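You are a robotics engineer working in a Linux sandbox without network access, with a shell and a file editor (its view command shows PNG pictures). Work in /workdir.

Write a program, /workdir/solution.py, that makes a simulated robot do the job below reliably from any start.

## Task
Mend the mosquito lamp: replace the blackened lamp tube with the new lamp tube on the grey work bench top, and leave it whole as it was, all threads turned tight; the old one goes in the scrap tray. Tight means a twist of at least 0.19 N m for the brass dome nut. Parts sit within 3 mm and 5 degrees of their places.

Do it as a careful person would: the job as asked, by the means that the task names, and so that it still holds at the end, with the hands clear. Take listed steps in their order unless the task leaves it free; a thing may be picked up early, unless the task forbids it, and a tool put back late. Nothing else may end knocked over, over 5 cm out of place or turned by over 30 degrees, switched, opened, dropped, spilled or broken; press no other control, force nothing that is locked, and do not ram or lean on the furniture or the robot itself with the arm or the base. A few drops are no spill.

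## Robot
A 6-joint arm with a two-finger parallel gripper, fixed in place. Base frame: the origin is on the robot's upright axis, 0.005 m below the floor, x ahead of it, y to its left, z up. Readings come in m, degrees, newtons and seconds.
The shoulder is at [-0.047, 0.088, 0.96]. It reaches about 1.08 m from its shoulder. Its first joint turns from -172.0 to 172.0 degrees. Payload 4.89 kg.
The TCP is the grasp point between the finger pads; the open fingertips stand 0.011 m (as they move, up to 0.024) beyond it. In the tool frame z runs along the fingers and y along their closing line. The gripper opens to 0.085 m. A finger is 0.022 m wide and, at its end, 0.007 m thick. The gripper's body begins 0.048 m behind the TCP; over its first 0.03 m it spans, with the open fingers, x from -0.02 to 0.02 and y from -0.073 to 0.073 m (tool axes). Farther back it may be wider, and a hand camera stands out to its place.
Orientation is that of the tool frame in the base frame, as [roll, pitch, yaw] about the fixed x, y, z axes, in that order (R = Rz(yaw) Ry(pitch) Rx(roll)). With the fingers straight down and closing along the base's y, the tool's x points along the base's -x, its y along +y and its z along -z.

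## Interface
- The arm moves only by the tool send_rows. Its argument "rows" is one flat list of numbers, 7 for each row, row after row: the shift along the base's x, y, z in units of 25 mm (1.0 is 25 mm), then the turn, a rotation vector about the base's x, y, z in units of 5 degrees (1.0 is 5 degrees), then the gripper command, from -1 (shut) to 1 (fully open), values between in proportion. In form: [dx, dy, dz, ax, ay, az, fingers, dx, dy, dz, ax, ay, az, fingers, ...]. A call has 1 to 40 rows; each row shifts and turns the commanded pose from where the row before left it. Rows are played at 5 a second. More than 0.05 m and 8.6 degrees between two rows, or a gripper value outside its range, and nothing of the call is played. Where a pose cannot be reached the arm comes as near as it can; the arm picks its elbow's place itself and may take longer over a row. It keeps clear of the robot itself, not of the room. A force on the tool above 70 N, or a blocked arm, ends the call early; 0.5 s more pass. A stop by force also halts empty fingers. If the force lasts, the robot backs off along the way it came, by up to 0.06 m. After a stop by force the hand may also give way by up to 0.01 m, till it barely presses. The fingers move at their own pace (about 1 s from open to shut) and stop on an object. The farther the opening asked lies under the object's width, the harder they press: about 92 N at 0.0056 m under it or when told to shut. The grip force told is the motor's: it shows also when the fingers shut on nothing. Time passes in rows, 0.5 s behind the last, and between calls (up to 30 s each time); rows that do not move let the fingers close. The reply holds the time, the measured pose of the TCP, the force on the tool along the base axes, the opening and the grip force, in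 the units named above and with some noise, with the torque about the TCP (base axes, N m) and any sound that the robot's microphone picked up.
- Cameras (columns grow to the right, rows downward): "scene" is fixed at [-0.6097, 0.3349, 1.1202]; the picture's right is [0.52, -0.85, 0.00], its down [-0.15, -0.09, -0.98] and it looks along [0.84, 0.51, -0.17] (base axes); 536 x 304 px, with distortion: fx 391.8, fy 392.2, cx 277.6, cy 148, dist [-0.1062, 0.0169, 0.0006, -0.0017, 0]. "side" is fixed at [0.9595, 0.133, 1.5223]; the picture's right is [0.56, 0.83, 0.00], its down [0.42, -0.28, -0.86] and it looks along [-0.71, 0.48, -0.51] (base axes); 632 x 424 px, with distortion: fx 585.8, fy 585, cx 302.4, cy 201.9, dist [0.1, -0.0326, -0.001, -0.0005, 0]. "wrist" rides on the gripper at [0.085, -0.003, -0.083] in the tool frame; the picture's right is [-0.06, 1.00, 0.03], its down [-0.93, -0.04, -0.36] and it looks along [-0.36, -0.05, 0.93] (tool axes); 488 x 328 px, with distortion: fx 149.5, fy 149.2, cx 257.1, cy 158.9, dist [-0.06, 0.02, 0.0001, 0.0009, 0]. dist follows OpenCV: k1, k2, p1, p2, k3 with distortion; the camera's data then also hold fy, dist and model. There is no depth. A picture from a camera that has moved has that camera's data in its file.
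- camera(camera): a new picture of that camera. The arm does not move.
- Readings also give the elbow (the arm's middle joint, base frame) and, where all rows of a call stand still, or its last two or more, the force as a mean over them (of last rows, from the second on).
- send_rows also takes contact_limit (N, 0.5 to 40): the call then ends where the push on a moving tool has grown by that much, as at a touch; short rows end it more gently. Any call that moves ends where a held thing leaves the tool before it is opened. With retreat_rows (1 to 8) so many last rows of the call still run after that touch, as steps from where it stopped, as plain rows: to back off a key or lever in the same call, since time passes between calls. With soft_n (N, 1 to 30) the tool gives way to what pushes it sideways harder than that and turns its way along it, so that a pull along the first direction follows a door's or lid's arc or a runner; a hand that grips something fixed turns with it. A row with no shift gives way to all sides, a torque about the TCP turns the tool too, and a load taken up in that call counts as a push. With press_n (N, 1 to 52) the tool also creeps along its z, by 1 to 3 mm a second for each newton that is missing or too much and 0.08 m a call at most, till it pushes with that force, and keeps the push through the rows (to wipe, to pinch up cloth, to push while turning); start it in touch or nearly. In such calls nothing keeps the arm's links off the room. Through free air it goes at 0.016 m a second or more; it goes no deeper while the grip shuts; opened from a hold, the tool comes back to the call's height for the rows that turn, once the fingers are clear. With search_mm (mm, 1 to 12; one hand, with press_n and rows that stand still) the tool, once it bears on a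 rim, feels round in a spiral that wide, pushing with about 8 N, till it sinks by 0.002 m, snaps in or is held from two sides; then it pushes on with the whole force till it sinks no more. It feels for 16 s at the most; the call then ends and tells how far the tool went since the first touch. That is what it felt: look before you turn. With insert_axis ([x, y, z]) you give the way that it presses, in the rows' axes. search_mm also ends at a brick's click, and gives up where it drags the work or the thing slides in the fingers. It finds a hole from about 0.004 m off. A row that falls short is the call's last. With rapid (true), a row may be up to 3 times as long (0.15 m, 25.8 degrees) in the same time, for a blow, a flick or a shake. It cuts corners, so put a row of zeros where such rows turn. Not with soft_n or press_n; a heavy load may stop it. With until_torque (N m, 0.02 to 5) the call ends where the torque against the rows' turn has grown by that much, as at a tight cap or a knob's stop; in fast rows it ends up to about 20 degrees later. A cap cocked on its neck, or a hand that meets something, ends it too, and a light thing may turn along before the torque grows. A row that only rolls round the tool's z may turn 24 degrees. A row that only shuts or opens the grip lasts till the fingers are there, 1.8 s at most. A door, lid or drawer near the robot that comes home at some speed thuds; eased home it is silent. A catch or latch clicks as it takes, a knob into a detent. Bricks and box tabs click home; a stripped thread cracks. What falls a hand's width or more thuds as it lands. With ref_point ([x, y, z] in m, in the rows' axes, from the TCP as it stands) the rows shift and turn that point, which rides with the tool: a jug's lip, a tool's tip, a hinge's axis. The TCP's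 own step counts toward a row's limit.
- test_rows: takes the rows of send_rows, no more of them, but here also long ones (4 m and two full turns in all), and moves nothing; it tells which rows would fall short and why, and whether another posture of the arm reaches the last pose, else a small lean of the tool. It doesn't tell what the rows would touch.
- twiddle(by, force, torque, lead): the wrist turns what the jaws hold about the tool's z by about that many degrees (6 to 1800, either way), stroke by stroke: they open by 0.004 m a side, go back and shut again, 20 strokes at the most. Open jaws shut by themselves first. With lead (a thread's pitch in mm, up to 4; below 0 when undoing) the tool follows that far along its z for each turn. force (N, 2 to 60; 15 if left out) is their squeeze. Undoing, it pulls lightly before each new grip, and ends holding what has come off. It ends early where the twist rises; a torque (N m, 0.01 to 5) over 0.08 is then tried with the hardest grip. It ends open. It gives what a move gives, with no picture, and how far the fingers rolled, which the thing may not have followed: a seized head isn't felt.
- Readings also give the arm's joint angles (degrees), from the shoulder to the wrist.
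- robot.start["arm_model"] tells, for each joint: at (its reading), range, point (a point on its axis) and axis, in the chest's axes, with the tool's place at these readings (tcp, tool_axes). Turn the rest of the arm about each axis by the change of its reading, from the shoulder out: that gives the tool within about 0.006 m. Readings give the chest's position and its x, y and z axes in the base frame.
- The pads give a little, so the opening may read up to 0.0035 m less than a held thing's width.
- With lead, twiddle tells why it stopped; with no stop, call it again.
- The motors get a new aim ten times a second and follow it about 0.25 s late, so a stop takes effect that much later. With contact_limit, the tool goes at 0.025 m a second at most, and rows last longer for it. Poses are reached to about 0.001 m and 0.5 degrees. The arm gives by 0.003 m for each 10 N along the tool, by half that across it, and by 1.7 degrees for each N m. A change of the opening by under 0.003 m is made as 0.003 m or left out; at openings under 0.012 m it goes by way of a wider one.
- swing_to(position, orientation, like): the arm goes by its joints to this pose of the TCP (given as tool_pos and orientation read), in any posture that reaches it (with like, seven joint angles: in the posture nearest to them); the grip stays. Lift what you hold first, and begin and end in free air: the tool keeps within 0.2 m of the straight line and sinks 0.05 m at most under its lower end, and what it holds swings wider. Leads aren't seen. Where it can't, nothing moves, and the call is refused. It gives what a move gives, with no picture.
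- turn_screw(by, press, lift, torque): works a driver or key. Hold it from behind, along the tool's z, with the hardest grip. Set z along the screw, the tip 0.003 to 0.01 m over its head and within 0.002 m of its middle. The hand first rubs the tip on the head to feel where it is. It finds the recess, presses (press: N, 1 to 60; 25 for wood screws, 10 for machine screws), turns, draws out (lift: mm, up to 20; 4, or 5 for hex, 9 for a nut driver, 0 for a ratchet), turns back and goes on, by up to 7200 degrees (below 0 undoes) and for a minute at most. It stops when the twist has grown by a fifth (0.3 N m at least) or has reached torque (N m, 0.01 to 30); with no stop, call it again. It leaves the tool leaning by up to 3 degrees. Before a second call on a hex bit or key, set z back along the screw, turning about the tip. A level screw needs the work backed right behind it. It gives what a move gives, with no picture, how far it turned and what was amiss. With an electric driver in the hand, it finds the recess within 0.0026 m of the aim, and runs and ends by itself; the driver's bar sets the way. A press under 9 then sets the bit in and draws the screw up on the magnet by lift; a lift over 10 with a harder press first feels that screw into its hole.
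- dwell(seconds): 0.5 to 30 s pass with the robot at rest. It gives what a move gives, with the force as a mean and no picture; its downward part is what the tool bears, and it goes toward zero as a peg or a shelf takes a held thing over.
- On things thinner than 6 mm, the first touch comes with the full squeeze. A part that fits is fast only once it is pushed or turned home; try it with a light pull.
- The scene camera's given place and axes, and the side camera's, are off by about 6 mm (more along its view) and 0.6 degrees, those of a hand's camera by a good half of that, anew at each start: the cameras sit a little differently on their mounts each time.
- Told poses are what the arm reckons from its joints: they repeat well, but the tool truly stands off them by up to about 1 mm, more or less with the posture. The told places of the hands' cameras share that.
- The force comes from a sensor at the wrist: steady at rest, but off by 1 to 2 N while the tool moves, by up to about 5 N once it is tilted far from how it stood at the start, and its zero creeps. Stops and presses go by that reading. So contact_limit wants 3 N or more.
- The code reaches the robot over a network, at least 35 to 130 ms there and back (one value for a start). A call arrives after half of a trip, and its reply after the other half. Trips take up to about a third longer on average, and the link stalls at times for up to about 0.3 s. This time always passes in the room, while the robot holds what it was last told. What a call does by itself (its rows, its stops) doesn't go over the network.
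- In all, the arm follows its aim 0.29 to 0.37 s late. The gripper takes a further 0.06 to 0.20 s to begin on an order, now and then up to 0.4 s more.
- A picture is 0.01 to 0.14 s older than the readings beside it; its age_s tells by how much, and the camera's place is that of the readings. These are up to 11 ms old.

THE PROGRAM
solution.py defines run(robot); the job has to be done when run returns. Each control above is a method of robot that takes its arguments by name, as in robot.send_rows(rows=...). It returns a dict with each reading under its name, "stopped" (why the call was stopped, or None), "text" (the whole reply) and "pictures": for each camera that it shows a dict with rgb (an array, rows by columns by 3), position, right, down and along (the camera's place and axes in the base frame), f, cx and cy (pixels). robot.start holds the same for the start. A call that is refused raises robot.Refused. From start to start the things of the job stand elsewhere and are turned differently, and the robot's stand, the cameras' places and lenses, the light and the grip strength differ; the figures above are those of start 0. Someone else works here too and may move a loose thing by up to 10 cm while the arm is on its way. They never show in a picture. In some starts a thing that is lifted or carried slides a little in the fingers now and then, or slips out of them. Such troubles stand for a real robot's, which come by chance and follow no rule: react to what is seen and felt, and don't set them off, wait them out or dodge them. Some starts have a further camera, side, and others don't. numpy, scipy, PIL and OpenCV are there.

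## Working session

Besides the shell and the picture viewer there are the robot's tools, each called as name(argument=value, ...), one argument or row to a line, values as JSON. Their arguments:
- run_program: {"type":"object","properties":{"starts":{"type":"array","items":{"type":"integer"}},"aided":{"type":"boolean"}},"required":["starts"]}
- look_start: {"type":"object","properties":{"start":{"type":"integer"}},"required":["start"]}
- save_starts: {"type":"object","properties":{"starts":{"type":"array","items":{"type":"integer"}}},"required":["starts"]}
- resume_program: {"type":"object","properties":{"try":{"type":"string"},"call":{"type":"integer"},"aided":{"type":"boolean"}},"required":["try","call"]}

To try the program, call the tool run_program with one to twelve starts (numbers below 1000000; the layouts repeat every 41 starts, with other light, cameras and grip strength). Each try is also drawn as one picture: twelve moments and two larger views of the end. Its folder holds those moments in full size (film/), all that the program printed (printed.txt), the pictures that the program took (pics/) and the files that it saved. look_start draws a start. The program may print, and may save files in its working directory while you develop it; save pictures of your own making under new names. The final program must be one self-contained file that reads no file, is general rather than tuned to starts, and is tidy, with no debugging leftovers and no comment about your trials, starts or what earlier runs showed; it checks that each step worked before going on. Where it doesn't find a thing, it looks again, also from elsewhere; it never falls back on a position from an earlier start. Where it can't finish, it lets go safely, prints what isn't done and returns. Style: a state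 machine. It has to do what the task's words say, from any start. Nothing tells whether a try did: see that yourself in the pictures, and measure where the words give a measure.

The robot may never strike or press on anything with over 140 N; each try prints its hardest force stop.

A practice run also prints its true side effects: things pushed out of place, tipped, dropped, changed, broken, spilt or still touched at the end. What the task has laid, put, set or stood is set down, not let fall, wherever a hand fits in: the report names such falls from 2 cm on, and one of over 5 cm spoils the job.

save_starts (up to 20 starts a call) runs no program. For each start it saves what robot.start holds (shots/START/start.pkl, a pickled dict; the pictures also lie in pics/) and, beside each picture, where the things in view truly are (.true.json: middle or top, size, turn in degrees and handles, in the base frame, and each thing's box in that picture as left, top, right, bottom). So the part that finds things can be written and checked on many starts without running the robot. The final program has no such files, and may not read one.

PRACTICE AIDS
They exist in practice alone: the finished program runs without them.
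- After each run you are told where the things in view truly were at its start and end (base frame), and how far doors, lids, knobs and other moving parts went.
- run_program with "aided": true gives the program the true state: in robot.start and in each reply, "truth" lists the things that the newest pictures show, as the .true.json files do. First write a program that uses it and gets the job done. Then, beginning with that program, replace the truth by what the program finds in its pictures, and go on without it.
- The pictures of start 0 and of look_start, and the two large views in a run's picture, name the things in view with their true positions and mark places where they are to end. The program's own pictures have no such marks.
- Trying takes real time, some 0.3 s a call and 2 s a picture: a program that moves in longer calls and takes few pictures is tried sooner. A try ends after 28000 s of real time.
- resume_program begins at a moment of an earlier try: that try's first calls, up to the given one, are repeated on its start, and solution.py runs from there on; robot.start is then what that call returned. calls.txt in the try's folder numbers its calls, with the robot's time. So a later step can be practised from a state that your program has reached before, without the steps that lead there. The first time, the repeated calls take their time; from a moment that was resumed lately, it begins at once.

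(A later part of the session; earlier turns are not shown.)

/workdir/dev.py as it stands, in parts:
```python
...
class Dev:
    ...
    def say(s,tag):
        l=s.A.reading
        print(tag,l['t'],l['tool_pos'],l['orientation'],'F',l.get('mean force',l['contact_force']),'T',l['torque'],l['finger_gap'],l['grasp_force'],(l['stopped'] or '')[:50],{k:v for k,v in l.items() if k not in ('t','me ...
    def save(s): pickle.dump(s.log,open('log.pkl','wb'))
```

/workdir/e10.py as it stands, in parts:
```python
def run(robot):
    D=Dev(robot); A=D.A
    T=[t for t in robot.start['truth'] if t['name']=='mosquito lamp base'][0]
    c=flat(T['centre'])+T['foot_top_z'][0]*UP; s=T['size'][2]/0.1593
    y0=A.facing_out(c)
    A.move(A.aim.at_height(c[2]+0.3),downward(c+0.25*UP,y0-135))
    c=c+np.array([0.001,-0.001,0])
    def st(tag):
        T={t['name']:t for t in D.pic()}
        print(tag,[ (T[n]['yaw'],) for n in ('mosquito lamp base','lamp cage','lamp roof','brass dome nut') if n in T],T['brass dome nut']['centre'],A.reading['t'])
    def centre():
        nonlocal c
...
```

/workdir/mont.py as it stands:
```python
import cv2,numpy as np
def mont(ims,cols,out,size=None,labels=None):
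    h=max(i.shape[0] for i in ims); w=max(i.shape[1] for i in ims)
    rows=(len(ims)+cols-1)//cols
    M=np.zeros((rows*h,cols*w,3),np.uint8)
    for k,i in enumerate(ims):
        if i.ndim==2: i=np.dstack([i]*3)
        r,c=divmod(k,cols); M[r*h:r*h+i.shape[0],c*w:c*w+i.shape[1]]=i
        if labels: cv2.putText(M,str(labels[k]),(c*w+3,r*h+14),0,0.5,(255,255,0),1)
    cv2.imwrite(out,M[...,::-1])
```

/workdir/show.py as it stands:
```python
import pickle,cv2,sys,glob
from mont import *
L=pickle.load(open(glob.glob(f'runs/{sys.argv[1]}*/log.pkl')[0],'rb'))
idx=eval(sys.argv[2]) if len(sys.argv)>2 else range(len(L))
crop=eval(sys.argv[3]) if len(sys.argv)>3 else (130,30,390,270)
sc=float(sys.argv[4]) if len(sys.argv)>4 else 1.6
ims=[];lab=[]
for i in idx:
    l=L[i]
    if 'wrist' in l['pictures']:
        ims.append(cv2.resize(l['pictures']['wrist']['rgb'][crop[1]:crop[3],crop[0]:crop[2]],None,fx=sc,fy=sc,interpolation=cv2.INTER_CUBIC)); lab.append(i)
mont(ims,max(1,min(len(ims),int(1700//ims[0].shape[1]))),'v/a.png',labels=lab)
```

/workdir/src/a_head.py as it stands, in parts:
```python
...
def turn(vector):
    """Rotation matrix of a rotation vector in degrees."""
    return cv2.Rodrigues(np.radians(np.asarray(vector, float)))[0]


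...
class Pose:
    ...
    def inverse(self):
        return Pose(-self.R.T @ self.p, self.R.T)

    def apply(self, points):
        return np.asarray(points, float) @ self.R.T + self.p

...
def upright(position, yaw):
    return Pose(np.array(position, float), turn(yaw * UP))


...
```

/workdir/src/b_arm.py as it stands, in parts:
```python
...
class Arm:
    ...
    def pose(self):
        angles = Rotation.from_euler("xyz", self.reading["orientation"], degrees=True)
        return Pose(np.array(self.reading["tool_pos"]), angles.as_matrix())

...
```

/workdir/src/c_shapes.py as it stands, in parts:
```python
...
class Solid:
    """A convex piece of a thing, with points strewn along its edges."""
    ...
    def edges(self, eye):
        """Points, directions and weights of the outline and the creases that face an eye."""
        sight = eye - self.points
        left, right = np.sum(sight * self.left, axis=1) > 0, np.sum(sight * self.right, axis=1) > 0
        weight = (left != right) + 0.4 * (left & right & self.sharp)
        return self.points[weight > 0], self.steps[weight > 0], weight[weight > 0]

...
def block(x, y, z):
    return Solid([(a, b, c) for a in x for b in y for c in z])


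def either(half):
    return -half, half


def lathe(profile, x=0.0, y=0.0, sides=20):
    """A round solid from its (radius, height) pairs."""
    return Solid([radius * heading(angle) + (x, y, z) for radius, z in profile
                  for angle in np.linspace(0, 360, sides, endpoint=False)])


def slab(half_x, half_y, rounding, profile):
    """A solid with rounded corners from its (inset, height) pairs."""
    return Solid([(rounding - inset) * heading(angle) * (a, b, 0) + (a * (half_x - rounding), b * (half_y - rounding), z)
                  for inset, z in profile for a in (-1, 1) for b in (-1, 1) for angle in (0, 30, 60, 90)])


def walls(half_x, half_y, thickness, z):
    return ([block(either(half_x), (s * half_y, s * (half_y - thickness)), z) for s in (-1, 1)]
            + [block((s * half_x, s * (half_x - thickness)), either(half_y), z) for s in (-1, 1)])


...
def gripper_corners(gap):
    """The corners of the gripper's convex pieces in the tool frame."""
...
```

run_program(
  starts=[7,9,4,10],
  aided=true,
)

```text
start 7: the program ran to its end; ended at 290 s after 134 calls; force stops 0; side effects: none; picture: runs/011_start7/film.png
truly, at the start (base frame, m): mosquito lamp base middle [0.205, 0.613, 0.826], turned 12.0 degrees; lamp tube middle [0.058, 0.835, 0.794], turned -34.0 degrees; lamp tube middle [0.183, 0.608, 0.814], turned 12.0 degrees; lamp cage middle [0.205, 0.613, 0.821], turned 12.0 degrees; lamp roof middle [0.205, 0.613, 0.882], turned 12.0 degrees; brass dome nut middle [0.205, 0.613, 0.904], turned 148.0 degrees; blackened lamp tube middle [0.227, 0.617, 0.814], turned 12.0 degrees; scrap tray top [0.257, 0.788, 0.75], turned 139.0 degrees; tennis ball middle [-0.08, 0.705, 0.783], turned -7.0 degrees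; brown lost property dish middle [-0.08, 0.705, 0.758], turned -7.0 degrees; thumb nut middle [-0.276, 0.697, 0.757], turned -20.0 degrees; pink pump middle [-0.164, 0.9, 0.81], turned -8.0 degrees; teal pump head middle [-0.262, 0.786, 0.757], turned -27.0 degrees; thumb nut middle [-0.324, 0.726, 0.757], turned 16.0 degrees; yellow pump middle [-0.218, 0.908, 0.81], turned -8.0 degrees; yellow pump head middle [-0.206, 0.835, 0.757], turned 44.0 degrees
truly, at the end (base frame, m): mosquito lamp base middle [0.206, 0.614, 0.826], turned 13.0 degrees; lamp tube middle [0.058, 0.835, 0.794], turned -34.0 degrees; lamp tube middle [0.184, 0.609, 0.814], turned 13.0 degrees; lamp cage middle [0.206, 0.614, 0.821], turned 13.0 degrees; lamp roof middle [0.206, 0.614, 0.882], turned 13.0 degrees; brass dome nut middle [0.206, 0.614, 0.904], turned 27.0 degrees; blackened lamp tube middle [0.228, 0.619, 0.814], turned 13.0 degrees; scrap tray top [0.257, 0.788, 0.75], turned 139.0 degrees; scrap tray middle [0.257, 0.788, 0.761], turned 139.0 degrees; tennis ball middle [-0.08, 0.705, 0.783], turned -7.0 degrees; brown lost property dish middle [-0.08, 0.705, 0.758], turned -7.0 degrees
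0 [(12.0,), (12.0,), (12.0,), (148.0,)] [0.205, 0.613, 0.904] 3.2
0.5 -0.1 0.6 -1.3 0.8 3.5 -4.19 22.9
0.3 -0.1 0.6 2.2 -1.4 3.0 -4.35 16.4
0.3 -0.0 0.7 -1.2 -0.7 3.9 -4.84 15.2
0.2 -0.1 0.7 -0.6 -0.6 4.4 -5.26 15.6
-0.1 -0.2 0.8 -0.6 -1.2 5.1 -4.8 16.4
0.0 0.0 0.7 2.8 -1.6 2.7 -2.42 15.8
0.2 -0.2 0.7 -0.4 0.2 2.3 -2.53 16.0
0.1 0.1 0.9 -0.6 -0.6 2.2 -5.11 15.3
0.1 -0.2 0.8 -0.3 0.8 2.5 -0.92 16.0
off [(11.0,), (11.0,), (11.0,), (55.0,)] [0.206, 0.614, 0.927] 148.1
off 148.1 [0.2062, 0.6138, 0.9436] [180.0, -0.1, 19.5] F [-0.3, -0.3, -1.6] T [0.05, -0.02, -0.01] 0.0274 15.3  
on 0.0047000000000000375
0 0.1 -5.6 -0.9 -1.4 4.4 0.03 False
1 -0.0 -0.7 0.2 -0.1 5.0 0.03 False
2 -0.1 -0.9 2.2 -1.4 4.3 0.02 False
3 -0.1 -1.0 2.0 -1.4 4.3 0.02 False
4 0.0 -0.9 2.1 -0.4 4.6 0.01 False
5 0.1 -0.7 -0.7 -0.3 6.4 0.02 False
6 -0.2 -0.7 -1.0 -0.7 4.8 0.01 False
7 0.2 -0.6 -0.7 1.1 4.4 0.01 False
8 -0.1 -0.7 -0.4 0.3 4.1 0.02 False
9 0.0 -0.6 -1.3 -0.7 -0.1 -0.03 True
snug [(13.0,), (13.0,), (13.0,), (28.0,)] [0.206, 0.614, 0.904] 278.3
[0.37] [-1.9 -2.5 15.3] 52.8
tight [(13.0,), (13.0,), (13.0,), (27.0,)] [0.206, 0.614, 0.904] 286.3

start 9: the program ran to its end; ended at 254 s after 123 calls; force stops 0; side effects: none; picture: runs/011_start9/film.png
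truly, at the start (base frame, m): mosquito lamp base middle [0.107, 0.641, 0.813], turned -16.0 degrees; lamp tube middle [-0.061, 0.845, 0.783], turned -162.0 degrees; lamp tube middle [0.087, 0.647, 0.802], turned -16.0 degrees; lamp cage middle [0.107, 0.641, 0.808], turned -16.0 degrees; lamp roof middle [0.107, 0.641, 0.866], turned -16.0 degrees; brass dome nut middle [0.107, 0.641, 0.887], turned -16.0 degrees; blackened lamp tube middle [0.128, 0.635, 0.802], turned -16.0 degrees; scrap tray top [0.103, 0.775, 0.741], turned -9.0 degrees
truly, at the end (base frame, m): mosquito lamp base middle [0.107, 0.641, 0.813], turned -16.0 degrees; lamp tube middle [-0.061, 0.845, 0.783], turned -162.0 degrees; lamp tube middle [0.087, 0.647, 0.802], turned -16.0 degrees; lamp cage middle [0.107, 0.641, 0.808], turned -16.0 degrees; lamp roof middle [0.107, 0.641, 0.866], turned -16.0 degrees; brass dome nut middle [0.107, 0.641, 0.887], turned -152.0 degrees; blackened lamp tube middle [0.128, 0.635, 0.802], turned -16.0 degrees; scrap tray top [0.103, 0.775, 0.741], turned -9.0 degrees; scrap tray middle [0.103, 0.775, 0.75], turned -9.0 degrees; tennis ball middle [-0.21, 0.62, 0.773], turned -16.0 degrees; brown lost property dish middle [-0.21, 0.62, 0.749], turned -16.0 degrees; lamp leaflet middle [0.111, 1.018, 0.872], turned 4.0 degrees; yellow pump head middle [-0.204, 0.754, 0.747], turned -15.0 degrees
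0 [(-16.0,), (-16.0,), (-16.0,), (-16.0,)] [0.107, 0.641, 0.887] 3.4
0.1 -0.3 0.6 0.1 -0.7 2.5 -0.2 23.0
-0.0 0.3 0.8 -0.7 -0.8 4.9 -4.75 20.4
0.0 -0.1 0.6 0.0 -0.9 2.6 -2.22 19.7
-0.0 0.1 0.8 0.1 -0.8 4.7 -4.9 19.9
0.0 0.0 1.1 -0.4 -0.7 4.6 -4.95 16.4
-0.2 0.0 0.5 0.2 -0.8 4.3 -2.54 16.9
0.3 -0.2 0.6 -0.1 -0.3 2.6 -2.19 16.6
-0.2 -0.4 0.1 0.4 0.2 3.0 -0.35 20.9
off [(-16.0,), (-16.0,), (-16.0,), (-38.0,)] [0.107, 0.641, 0.909] 132.6
off 132.6 [0.1077, 0.6413, 0.9281] [180.0, -0.2, 28.7] F [-0.1, -0.4, -0.4] T [0.07, 0.0, -0.02] 0.0259 20.5  
on 0.0004999999999999449
0 -0.2 -1.0 2.3 -4.4 6.4 0.03 False
1 0.2 -1.0 1.6 -3.7 4.0 0.03 False
2 -0.1 -0.6 1.9 -4.2 4.4 0.03 False
3 0.1 -0.7 1.8 -3.7 4.3 0.01 False
4 0.1 -1.0 2.1 -3.4 4.7 0.0 False
5 -0.2 -0.5 0.2 -1.4 4.7 0.02 False
6 0.3 -1.1 -0.1 -1.4 3.9 0.04 False
7 0.2 -1.1 0.7 0.0 0.0 -0.16 True
snug [(-16.0,), (-16.0,), (-16.0,), (-149.0,)] [0.107, 0.641, 0.887] 235.5
[0.02, -0.03, 0.19, 0.23, 0.27, 0.3, 0.33] [ 0.  -2.4 10.8] 42.8
tight [(-16.0,), (-16.0,), (-16.0,), (-152.0,)] [0.107, 0.641, 0.887] 250.0

start 4: the program ran to its end; ended at 228 s after 110 calls; force stops 0; side effects: none; picture: runs/011_start4/film.png
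truly, at the start (base frame, m): mosquito lamp base middle [0.284, 0.589, 0.815], turned -16.0 degrees; lamp tube middle [0.483, 0.686, 0.783], turned -137.0 degrees; lamp tube middle [0.262, 0.595, 0.802], turned -16.0 degrees; lamp cage middle [0.284, 0.589, 0.809], turned -16.0 degrees; lamp roof middle [0.284, 0.589, 0.871], turned -16.0 degrees; brass dome nut middle [0.284, 0.589, 0.893], turned -131.0 degrees; blackened lamp tube middle [0.306, 0.582, 0.802], turned -16.0 degrees; scrap tray top [0.317, 0.745, 0.738], turned -117.0 degrees; thumb nut middle [-0.122, 0.742, 0.744], turned -72.0 degrees; tennis ball middle [0.061, 0.768, 0.771], turned 22.0 degrees; brown lost property dish middle [0.061, 0.768, 0.747], turned 22.0 degrees
truly, at the end (base frame, m): mosquito lamp base middle [0.284, 0.589, 0.815], turned -16.0 degrees; lamp tube middle [0.483, 0.686, 0.783], turned -137.0 degrees; lamp tube middle [0.262, 0.595, 0.802], turned -16.0 degrees; lamp cage middle [0.284, 0.589, 0.809], turned -16.0 degrees; lamp roof middle [0.284, 0.589, 0.871], turned -16.0 degrees; brass dome nut middle [0.284, 0.589, 0.893], turned 55.0 degrees; blackened lamp tube middle [0.306, 0.583, 0.802], turned -16.0 degrees; scrap tray top [0.317, 0.745, 0.738], turned -117.0 degrees; scrap tray middle [0.317, 0.745, 0.749], turned -117.0 degrees; tennis ball middle [0.061, 0.768, 0.771], turned 22.0 degrees; brown lost property dish middle [0.061, 0.768, 0.747], turned 22.0 degrees; lamp leaflet middle [0.437, 0.936, 0.875], turned -34.0 degrees; yellow pump head middle [0.063, 0.873, 0.745], turned -35.0 degrees
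0 [(-16.0,), (-16.0,), (-16.0,), (-131.0,)] [0.284, 0.589, 0.893] 3.3
0.0 -0.1 0.6 -0.1 -0.6 3.1 -4.11 30.6
-0.0 0.0 1.0 2.8 -1.7 3.3 -3.37 24.6
-0.0 0.1 0.7 3.3 -1.4 3.3 -3.57 24.5
-0.1 -0.1 0.7 0.7 -0.2 3.6 -4.4 25.7
0.2 0.1 0.7 0.3 -0.2 3.0 -2.29 24.5
-0.1 -0.2 0.6 -0.1 -0.6 2.9 -2.13 24.2
-0.0 -0.0 0.5 0.2 0.8 3.4 -0.29 26.4
off [(-16.0,), (-16.0,), (-16.0,), (-41.0,)] [0.284, 0.589, 0.915] 113.5
off 113.5 [0.284, 0.5888, 0.9322] [-180.0, -0.1, 12.0] F [0.2, -0.1, 0.0] T [0.02, 0.03, 0.0] 0.0272 26.4  
on 0.00039999999999995595
0 0.3 -0.9 -0.3 -0.3 3.6 0.03 False
1 -0.2 -0.7 -0.8 -0.3 5.0 0.01 False
2 -0.1 -0.6 -0.2 -4.2 5.3 0.02 False
3 0.5 -0.7 0.7 -3.8 3.2 0.02 False
4 -0.2 -0.7 0.0 -1.1 5.5 0.02 False
5 0.1 -0.9 0.0 -0.1 3.2 0.03 False
6 0.0 -0.8 -0.6 -0.7 5.1 0.03 False
7 0.1 -0.7 0.0 1.1 0.8 -0.15 True
snug [(-16.0,), (-16.0,), (-16.0,), (55.0,)] [0.284, 0.589, 0.893] 216.2
[0.37] [-1.4 -2.3 15.3] 88.3
tight [(-16.0,), (-16.0,), (-16.0,), (56.0,)] [0.284, 0.589, 0.893] 224.1

start 10: the program ran to its end; ended at 236 s after 121 calls; force stops 0; side effects: none; picture: runs/011_start10/film.png
truly, at the start (base frame, m): mosquito lamp base middle [0.03, 0.697, 0.809], turned 22.0 degrees; lamp tube middle [-0.302, 0.758, 0.779], turned 106.0 degrees; lamp tube middle [0.01, 0.689, 0.797], turned 22.0 degrees; lamp cage middle [0.03, 0.697, 0.804], turned 22.0 degrees; lamp roof middle [0.03, 0.697, 0.861], turned 22.0 degrees; brass dome nut middle [0.03, 0.697, 0.882], turned -101.0 degrees; blackened lamp tube middle [0.05, 0.705, 0.797], turned 22.0 degrees; scrap tray top [0.176, 0.823, 0.737], turned -5.0 degrees; tennis ball middle [-0.216, 0.663, 0.77], turned -4.0 degrees; brown lost property dish middle [-0.216, 0.663, 0.746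], turned -4.0 degrees; scrap tray middle [0.176, 0.823, 0.747], turned -5.0 degrees
truly, at the end (base frame, m): mosquito lamp base middle [0.031, 0.698, 0.809], turned 21.0 degrees; lamp tube middle [-0.302, 0.758, 0.779], turned 106.0 degrees; lamp tube middle [0.011, 0.691, 0.797], turned 21.0 degrees; lamp cage middle [0.031, 0.698, 0.804], turned 21.0 degrees; lamp roof middle [0.031, 0.699, 0.861], turned 21.0 degrees; brass dome nut middle [0.031, 0.698, 0.882], turned 14.0 degrees; blackened lamp tube middle [0.051, 0.706, 0.797], turned 21.0 degrees; scrap tray top [0.176, 0.823, 0.737], turned -5.0 degrees; scrap tray middle [0.176, 0.823, 0.747], turned -5.0 degrees; tennis ball middle [-0.216, 0.663, 0.77], turned -4.0 degrees; brown lost property dish middle [-0.216, 0.663, 0.746], turned -4.0 degrees; lamp leaflet middle [0.024, 1.057, 0.874], turned 6.0 degrees
0 [(22.0,), (22.0,), (22.0,), (-101.0,)] [0.03, 0.697, 0.882] 2.3
0.3 -0.1 0.4 -3.6 -2.4 2.9 -3.41 21.2
1.0 -0.7 0.4 1.1 2.1 3.3 -1.96 18.7
-0.6 0.1 0.8 -2.1 -3.9 2.8 -4.36 18.8
0.7 0.0 0.8 -0.2 -1.3 4.4 -2.27 18.6
-0.2 -0.5 0.7 -0.3 -0.9 3.2 -2.13 19.1
0.4 0.2 0.7 -0.5 -1.1 2.8 -2.16 18.6
-0.3 0.1 0.5 -0.5 -0.4 2.8 -0.34 18.7
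off [(24.0,), (24.0,), (24.0,), (-12.0,)] [0.031, 0.698, 0.903] 110.8
off 110.8 [0.0306, 0.6984, 0.9215] [179.8, 0.0, 36.6] F [-0.3, -0.3, 0.0] T [0.04, -0.02, -0.02] 0.0256 18.4  
on 0.000300000000000078
0 -0.2 -0.8 0.4 -2.6 3.9 0.03 False
1 -0.0 -0.8 0.4 -2.5 7.0 0.03 False
2 0.1 -0.5 -0.4 -1.6 4.3 0.02 False
3 -0.1 -0.9 0.2 -1.6 4.2 0.02 False
4 -0.1 -0.7 0.0 -2.5 6.0 0.02 False
5 0.2 -0.8 -0.5 -1.6 3.9 0.03 False
6 -0.0 -0.7 -0.5 -2.4 4.4 0.03 False
7 -0.1 -0.6 0.0 -0.9 -0.7 -0.14 True
snug [(24.0,), (24.0,), (24.0,), (34.0,)] [0.031, 0.698, 0.882] 214.4
[0.04, -0.03, 0.1, 0.23, 0.26, 0.32, 0.19, 0.24, 0.2, 0.26, 0.29, 0.35] [ 0.6  1.5 13.1] 48.4
tight [(21.0,), (21.0,), (21.0,), (14.0,)] [0.031, 0.698, 0.882] 231.8
```

```bash
cd /workdir
cat > t2.py <<'EOF'
import pickle,cv2,numpy as np,glob
from mont import *
def proj(p,X):
    d=np.array(X)-p['position']; x,y,z=d@p['right'],d@p['down'],d@p['along']; x/=z;y/=z
    k=p['dist']; r2=x*x+y*y; g=1+k[0]*r2+k[1]*r2*r2
    return p['f']*x*g+p['cx'],p['fy']*y*g+p['cy']
ims=[];lab=[]
for s in range(12):
    L=pickle.load(open(f'runs/007_start{s}/log.pkl','rb'))
    T=[t for l in L for t in l['truth']]
    c=[t for t in T if t['name']=='mosquito lamp base'][0]['centre']
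    q=[t for t in T if t['name']=='lamp tube' and np.hypot(*(np.array(t['centre'])-c)[:2])>0.06][0]['centre']
    for i in (3,5,6,7,9,15,16,17):
        p=L[i]['pictures']['wrist']; u,v=proj(p,q)
        im=cv2.getRectSubPix(p['rgb'],(70,46),(float(np.clip(u,0,480)),float(np.clip(v,0,320))))
        ims.append(cv2.resize(im,None,fx=3,fy=3,interpolation=cv2.INTER_CUBIC)); lab.append(f'{s}:{i}')
    print(s,p['rgb'].shape,p['f'],p['dist'])
mont(ims,8,'v/a.png',labels=lab)
EOF
python t2.py
```

```text
0 (328, 488, 3) 149.5 [-0.06    0.02    0.0001  0.0009  0.    ]
1 (328, 488, 3) 166.2 [-0.0713  0.0332  0.0007  0.0013  0.    ]
2 (328, 488, 3) 166.3 [-0.0777  0.0116  0.0013  0.0009  0.    ]
3 (328, 488, 3) 160.5 [-0.0443  0.0286  0.0003 -0.0003  0.    ]
4 (328, 488, 3) 188.3 [-0.0618  0.0017 -0.0001 -0.0003  0.    ]
5 (328, 488, 3) 152.2 [-0.0458  0.0224 -0.0023  0.0003  0.    ]
6 (328, 488, 3) 160.9 [-0.1009  0.0169  0.0008  0.0014  0.    ]
7 (328, 488, 3) 150.6 [-0.0668  0.0224 -0.002  -0.0019  0.    ]
8 (328, 488, 3) 188.2 [-0.1002  0.0127  0.0002  0.0007  0.    ]
9 (328, 488, 3) 174.3 [-0.1033  0.0241  0.0014 -0.0002  0.    ]
10 (328, 488, 3) 171.3 [-0.102   0.0387  0.0015  0.0005  0.    ]
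11 (328, 488, 3) 175.8 [-0.0449  0.0021  0.0004 -0.001   0.    ]
```

View /workdir/v/a.png

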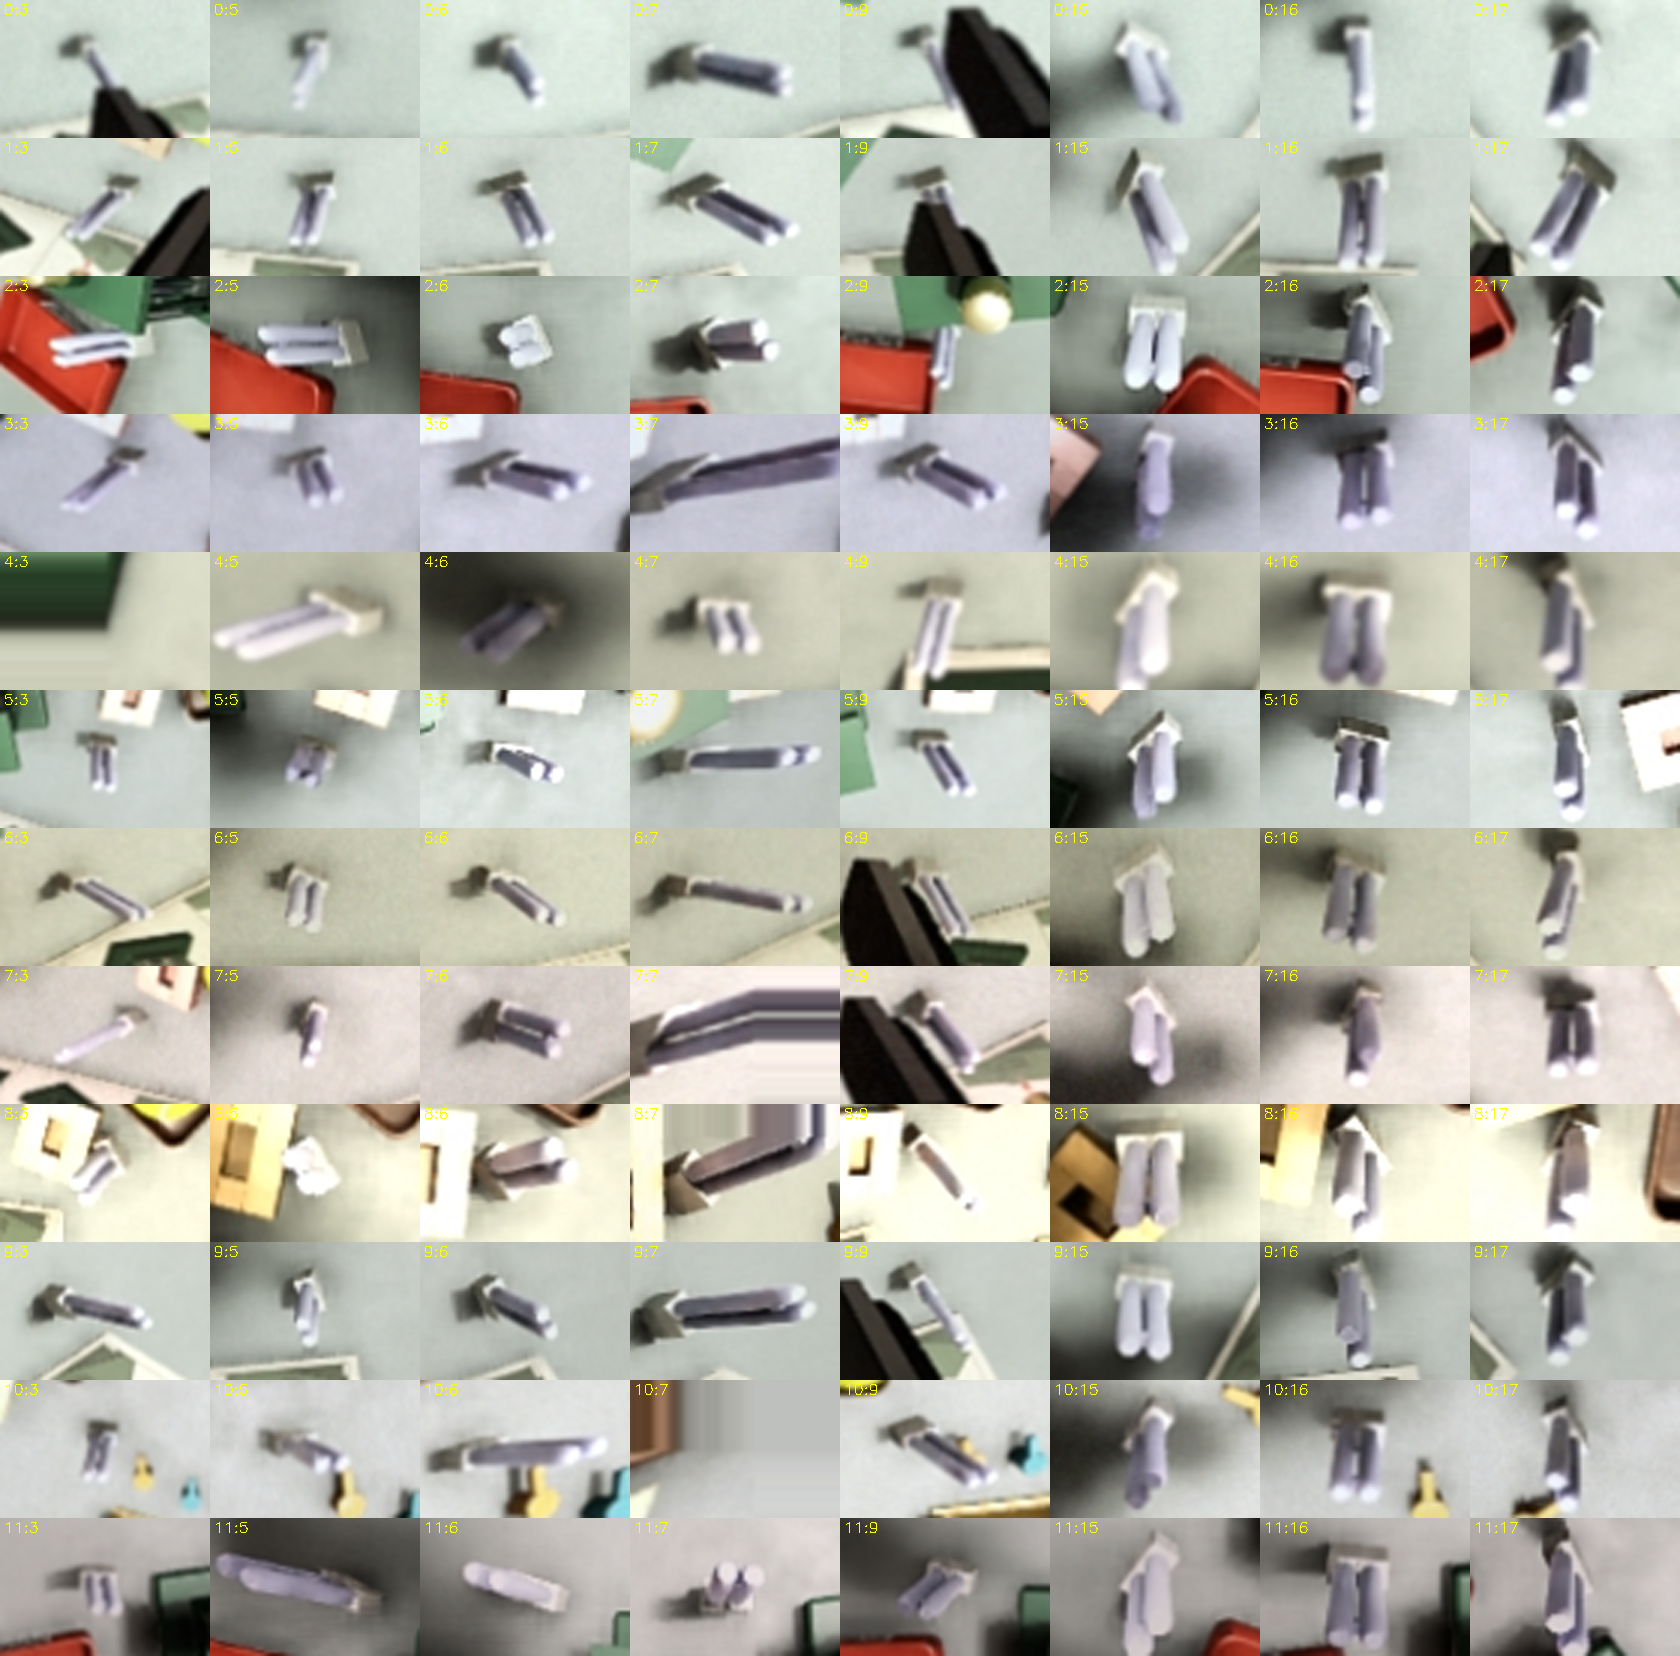

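```bash
cd /workdir && python show.py 007_start4 "[10,11,12,13,14]" "(150,60,350,300)" 2.8 && cp v/a.png v/b.png && python - <<'EOF'
import pickle,glob
for r in ('002','004','005','006','008'):
    L=pickle.load(open(f'runs/{r}_start0/log.pkl','rb'))
    print(r,[(i,l.get('tag','')[:10],round(l['tool_pos'][2]-0.745,3),l['finger_gap']) for i,l in enumerate(L) if 'wrist' in l['pictures']])
EOF
```

```text
Traceback (most recent call last):
  File "<stdin>", line 4, in <module>
KeyError: 'tool_pos'
```

View /workdir/v/b.png

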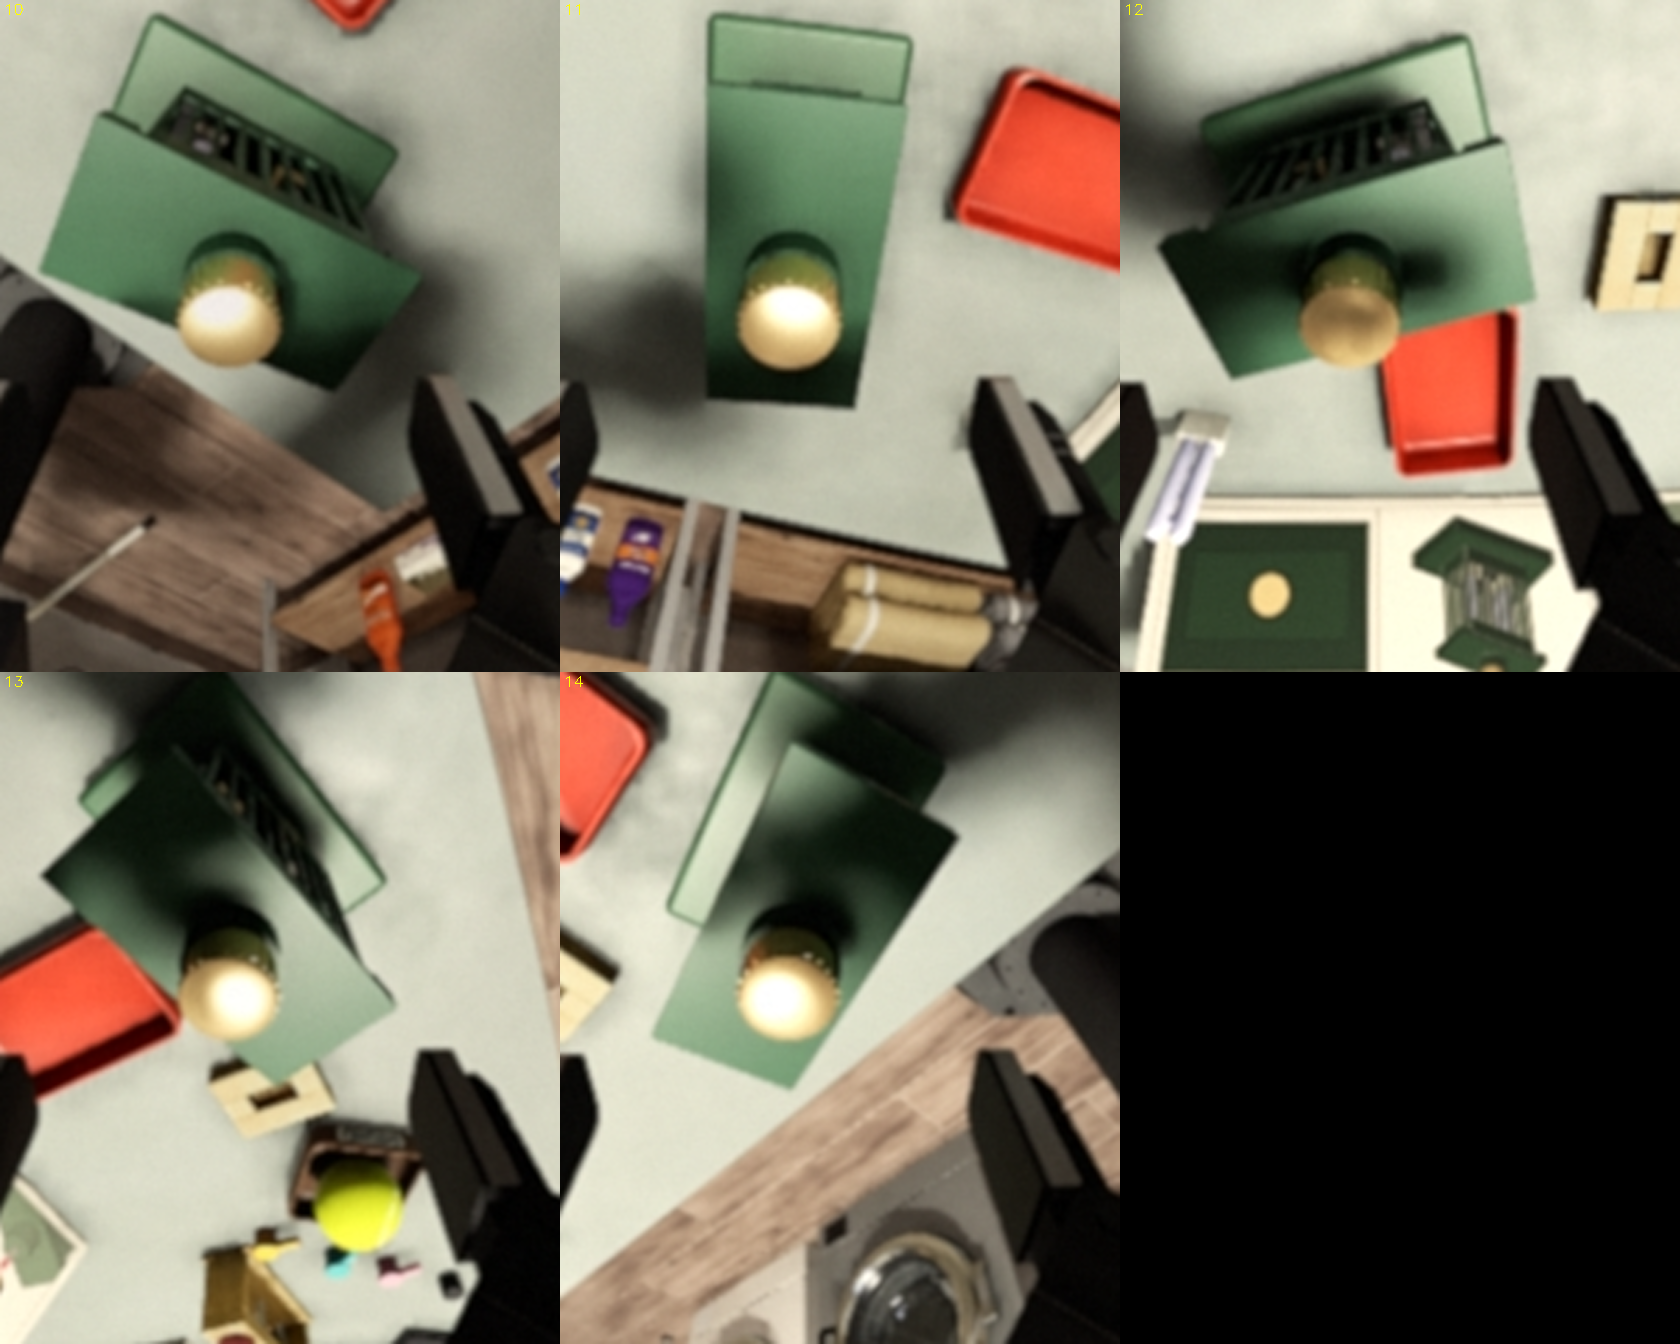

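```bash
cd /workdir && cat > src/d_things.py <<'EOF'


def gripper_solids(gap):
    return [Solid(corners, spacing=1.0) for corners in gripper_corners(gap)]


# The lamp's usual measures (m); the size of the one at hand is found from the pictures.
BASE_TOP, SOCKET_TOP, SOCKET_X, ROD_TOP = 0.0195, 0.033, 0.0223, 0.1593
CAGE_HEIGHT, CAGE_HALF = 0.1095, (0.043, 0.0264)
ROOF_SEAT, ROOF_HALF, PLATE, BOSS_TOP, BOSS_WIDTH = 0.1232, (0.0565, 0.0285), (0.0058, 0.0098), 0.0233, 0.0312
NUT_SEAT, NUT_HEIGHT, NUT_WIDTH, THREAD, LEAD = 0.1475, 0.0205, 0.0267, 0.006, 0.001
TUBE_LENGTH, TUBE_WIDTH, TUBE_THICKNESS, FOOT_HALF, FOOT_TOP = 0.0958, 0.0249, 0.0117, (0.008, 0.0155), 0.0195
TRAY_HALF, TRAY_RIM, TRAY_WALL = (0.065, 0.0445), 0.0285, 0.005

BASE = [slab(0.0705, 0.049, 0.005, [(0.002, 0.0), (0.0, 0.003), (0.0, BASE_TOP - 0.003), (0.002, BASE_TOP)]),
        block(either(0.039), either(0.0225), (BASE_TOP, SOCKET_TOP)),
        lathe([(0.003, SOCKET_TOP), (0.003, ROD_TOP)], sides=10)]
CAGE = walls(*CAGE_HALF, 0.003, (0.0, CAGE_HEIGHT))
ROOF = [block(either(ROOF_HALF[0]), either(ROOF_HALF[1]), PLATE),
        lathe([(BOSS_WIDTH / 2, PLATE[1]), (BOSS_WIDTH / 2, BOSS_TOP)]),
        *(block((side * 0.0445, side * ROOF_HALF[0]), either(ROOF_HALF[1]), (0.0, PLATE[0])) for side in (-1, 1))]
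NUT = [lathe([(NUT_WIDTH / 2, 0.0), (NUT_WIDTH / 2, 0.0155)]),
       lathe([(0.0125, 0.0155), (0.009, 0.0185), (0.004, NUT_HEIGHT)])]
TUBE = [block(either(FOOT_HALF[0]), either(FOOT_HALF[1]), (0.0, FOOT_TOP)),
        *(lathe([(TUBE_THICKNESS / 2, FOOT_TOP), (TUBE_THICKNESS / 2, TUBE_LENGTH - 0.0055), (0.005, TUBE_LENGTH - 0.0028),
                 (0.002, TUBE_LENGTH - 0.0003)], y=side * (TUBE_WIDTH - TUBE_THICKNESS) / 2, sides=14) for side in (-1, 1))]
TRAY = [slab(*TRAY_HALF, 0.01, [(0.0, 0.0), (0.0, TRAY_RIM)])]


@dataclass(eq=False)
class Thing:
    name: str
    solids: list
    colour: str
    pose: Pose = None
    size: np.ndarray = field(default_factory=lambda: np.ones(3))

    def to_world(self, points):
        return self.pose.apply(np.asarray(points) * self.size)

    def to_own(self, points):
        return self.pose.inverse().apply(points) / self.size

    def distance(self, points):
        own = self.to_own(points)
        return np.min([solid.distance(own) for solid in self.solids], axis=0)

    def hides(self, eye, points, margin):
        eye, points = self.to_own(eye), self.to_own(points)
        return np.any([solid.hides(eye, points, margin) for solid in self.solids], axis=0)

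    @property
    def corners(self):
        return self.to_world(np.vstack([solid.corners for solid in self.solids]))

    @property
    def middle(self):
        corners = np.vstack([solid.corners for solid in self.solids])
        return self.to_world((corners.min(axis=0) + corners.max(axis=0)) / 2)
EOF
cat > src/e_view.py <<'EOF'


# ---------------------------------------------------------------- pictures

def sample(image, pixels):
    """Values of an image at pixel positions of any shape."""
    spots = np.asarray(pixels, np.float32).reshape(-1, 2)
    padded = np.resize(spots, (len(spots) // 1024 + 1, 1024, 2))
    values = cv2.remap(image, padded, None, cv2.INTER_LINEAR, borderMode=cv2.BORDER_REPLICATE)
    return values.reshape((-1,) + image.shape[2:])[:len(spots)].reshape(pixels.shape[:-1] + image.shape[2:])


def ramp(values, low, high):
    return np.clip((values - low) / (high - low), 0, 1).astype(np.float32)


def blur(image, sigma):
    return cv2.GaussianBlur(image, (0, 0), sigma)


@dataclass
class Calibration:
    """What is learnt about the hand camera: how it sits off its told place, and how it shows grey."""
    mount: np.ndarray = field(default_factory=lambda: np.zeros(6))
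    grey: np.ndarray = field(default_factory=lambda: np.ones(3))


class View:
    """A picture of the hand camera."""

    def __init__(self, picture, tool, gap, calibration):
        self.rgb = picture["rgb"].astype(np.float32)
        axes = np.column_stack([picture["right"], picture["down"], picture["along"]])
        self.told = Pose(np.array(picture["position"]), Rotation.from_matrix(axes).as_matrix())
        self.focal = np.array([picture["f"], picture.get("fy", picture["f"])])
        self.centre = np.array([picture["cx"], picture["cy"]])
        self.distortion = picture.get("dist", np.zeros(5))
        self.calibration = calibration
        self.hand = Thing("hand", gripper_solids(gap), "black", tool)
        self.clear = self._clear_of_hand()

    @property
    def camera(self):
        mount = self.calibration.mount
        return self.told @ Pose(mount[:3], turn(mount[3:]))

    def pixels(self, points):
        local = self.camera.inverse().apply(points)
        x, y = np.moveaxis(local[..., :2] / np.maximum(local[..., 2:], 1e-3), -1, 0)
        k1, k2, p1, p2, k3 = self.distortion
        r2 = np.minimum(x * x + y * y, 3.5)
        gain = 1 + r2 * (k1 + r2 * (k2 + r2 * k3)) + 2 * np.clip(p1 * y + p2 * x, -0.02, 0.02)
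        return np.stack([x * gain + p2 * r2, y * gain + p1 * r2], axis=-1) * self.focal + self.centre

    def _clear_of_hand(self):
        clear = np.zeros(self.rgb.shape[:2], np.float32)
        clear[1:-1, 1:-1] = 1
        for solid in self.hand.solids:
            outline = cv2.convexHull(self.pixels(self.hand.to_world(solid.corners)).round().astype(np.int32))
            cv2.fillConvexPoly(clear, outline, 0)
        return cv2.erode(clear, np.ones((7, 7)))

    def shows(self, pixels):
        return sample(self.clear, pixels) > 0.99
EOF
cat > tl.py <<'EOF'
import pickle,glob,time,sys
from mont import mont
for f in sorted(glob.glob('/workdir/src/*.py')): exec(compile(open(f).read(),f,'exec'))
np.set_printoptions(precision=3,suppress=True,linewidth=170)
def load(run): return pickle.load(open(glob.glob(f'/workdir/runs/{run}/log.pkl')[0],'rb'))
def mkview(l,cal):
    tool=Pose(np.array(l['tool_pos']),Rotation.from_euler('xyz',l['orientation'],degrees=True).as_matrix())
    return View(l['pictures']['wrist'],tool,l['finger_gap'],cal)
SH={'mosquito lamp base':(BASE,'green'),'lamp cage':(CAGE,'dark'),'lamp roof':(ROOF,'green'),'brass dome nut':(NUT,'brass'),'lamp tube':(TUBE,'violet'),'blackened lamp tube':(TUBE,'violet'),'scrap tray':(TRAY,'red')}
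def truths(L):
    out=[]
    for l in L:
        for t in l['truth']:
            if t['name'] in SH and 'centre' in t and not any(o['name']==t['name'] and np.linalg.norm(np.array(o['centre'])-t['centre'])<0.003 for o in out): out.append(t)
    return out
def tthing(t,s=1.0):
    return Thing(t['name'],*SH[t['name']],upright([*t['centre'][:2],t['foot_top_z'][0]],t['yaw']),np.ones(3)*s)
def draw(v,things,k=3,crop=None,col=(255,255,0)):
    im=cv2.resize(v.rgb.astype(np.uint8),None,fx=k,fy=k,interpolation=cv2.INTER_CUBIC)
    eye=v.camera.p
    for th in things:
        for so in th.solids:
            P,_,w=so.edges(th.to_own(eye)); P=th.to_world(P)
            if not len(P): continue
            h=np.any([o.hides(eye,P,-0.0004) for o in things],axis=0)
            for u in v.pixels(P[~h]):
                if np.abs(u).max()<2000: cv2.circle(im,tuple(((u+0.5)*k-0.5).round().astype(int).tolist()),1 if k>2 else 0,col,-1)
    if crop is not None:
        c=np.clip((v.pixels(crop[0])+0.5)*k,0,np.array(im.shape[1::-1])-1)
        im=cv2.getRectSubPix(im,(int(crop[1]*k),int(crop[2]*k)),tuple(c.round().tolist()))
    return im
EOF
python - <<'EOF'
from tl import *
L=load('007_start4'); print(L[10].keys(), L[10]['pictures']['wrist'].keys(), L[0].keys()); print(L[10]['text'][:600])
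EOF
```

```text
dict_keys(['stopped', 'text', 'taken', 'truth', 'pictures', 'tag']) dict_keys(['position', 'right', 'down', 'along', 'f', 'cx', 'cy', 'fy', 'dist', 'model', 'age_s', 'rgb']) dict_keys(['stopped', 'text', 't', 'tool_pos', 'orientation', 'contact_force', 'torque', 'finger_gap', 'grasp_force', 'joint angles', 'elbow', 'chest position', 'chest axes', 'truth', 'pictures', 'arm_model', 'tag'])
taken
```

```bash
cd /workdir && python - <<'EOF'
import re
s=open('tl.py').read()
s=s.replace('''def load(run): return pickle.load(open(glob.glob(f'/workdir/runs/{run}/log.pkl')[0],'rb'))
def mkview(l,cal):
    tool=Pose(np.array(l['tool_pos']),Rotation.from_euler('xyz',l['orientation'],degrees=True).as_matrix())
    return View(l['pictures']['wrist'],tool,l['finger_gap'],cal)
''','''def toolpose(l): return Pose(np.array(l['tool_pos']),Rotation.from_euler('xyz',l['orientation'],degrees=True).as_matrix())
def campose(p): return Pose(np.array(p['position']),Rotation.from_matrix(np.column_stack([p['right'],p['down'],p['along']])).as_matrix())
def load(run):
    L=pickle.load(open(glob.glob(f'/workdir/runs/{run}/log.pkl')[0],'rb'))
    if int(run[:3])<12:
        S=pickle.load(open(f'/workdir/shots/{run.split("start")[1]}/start.pkl','rb'))
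        rel=campose(S['pictures']['wrist']).inverse()@toolpose(S)
        for l in L:
            if 'wrist' in l['pictures']: l['tool']=campose(l['pictures']['wrist'])@rel
    return L
def mkview(l,cal,gap=None):
    return View(l['pictures']['wrist'],l['tool'] if 'tool' in l else toolpose(l),l.get('finger_gap',0.085) if gap is None else gap,cal)
''')
open('tl.py','w').write(s)
EOF
cat > t3.py <<'EOF'
from tl import *
ims=[]
for run,i,g in (('007_start4',10,0.085),('007_start0',12,0.085),('007_start1',16,0.085)):
    L=load(run); v=mkview(L[i],Calibration(),g)
    im=draw(v,[tthing(t) for t in truths([L[i]])],k=1.7); m=cv2.resize(v.clear,im.shape[1::-1])
    im=(255*(im/255)**0.7).astype(np.uint8)
    im[cv2.Canny((m*255).astype(np.uint8),50,100)>0]=(255,0,255); ims.append(im)
L=load('009_start4'); print([(i,l['tag']) for i,l in enumerate(L)])
for i,g in ((len(L)-1,0.025),):
    v=mkview(L[i],Calibration(),g)
    im=draw(v,[tthing(t) for t in truths([L[i]])],k=1.7); m=cv2.resize(v.clear,im.shape[1::-1])
    im=(255*(im/255)**0.7).astype(np.uint8)
    im[cv2.Canny((m*255).astype(np.uint8),50,100)>0]=(255,0,255); ims.append(im)
mont(ims,2,'v/a.png')
EOF
python t3.py
```

```text
[(0, 'lamp tube'), (1, 'grip'), (2, 'lift'), (3, 'carry'), (4, 'lamp tube'), (5, 'grip'), (6, 'lift'), (7, 'carry'), (8, 'lamp tube'), (9, 'grip'), (10, 'lift'), (11, 'carry'), (12, 'lamp tube'), (13, 'grip'), (14, 'lift'), (15, 'carry'), (16, 'lamp tube'), (17, 'grip'), (18, 'lift'), (19, 'carry'), (20, 'lamp tube'), (21, 'grip'), (22, 'lift'), (23, 'carry'), (24, 'lamp tube'), (25, 'grip'), (26, 'lift'), (27, 'carry'), (28, 'lamp tube'), (29, 'grip'), (30, 'lift'), (31, 'carry')]
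```

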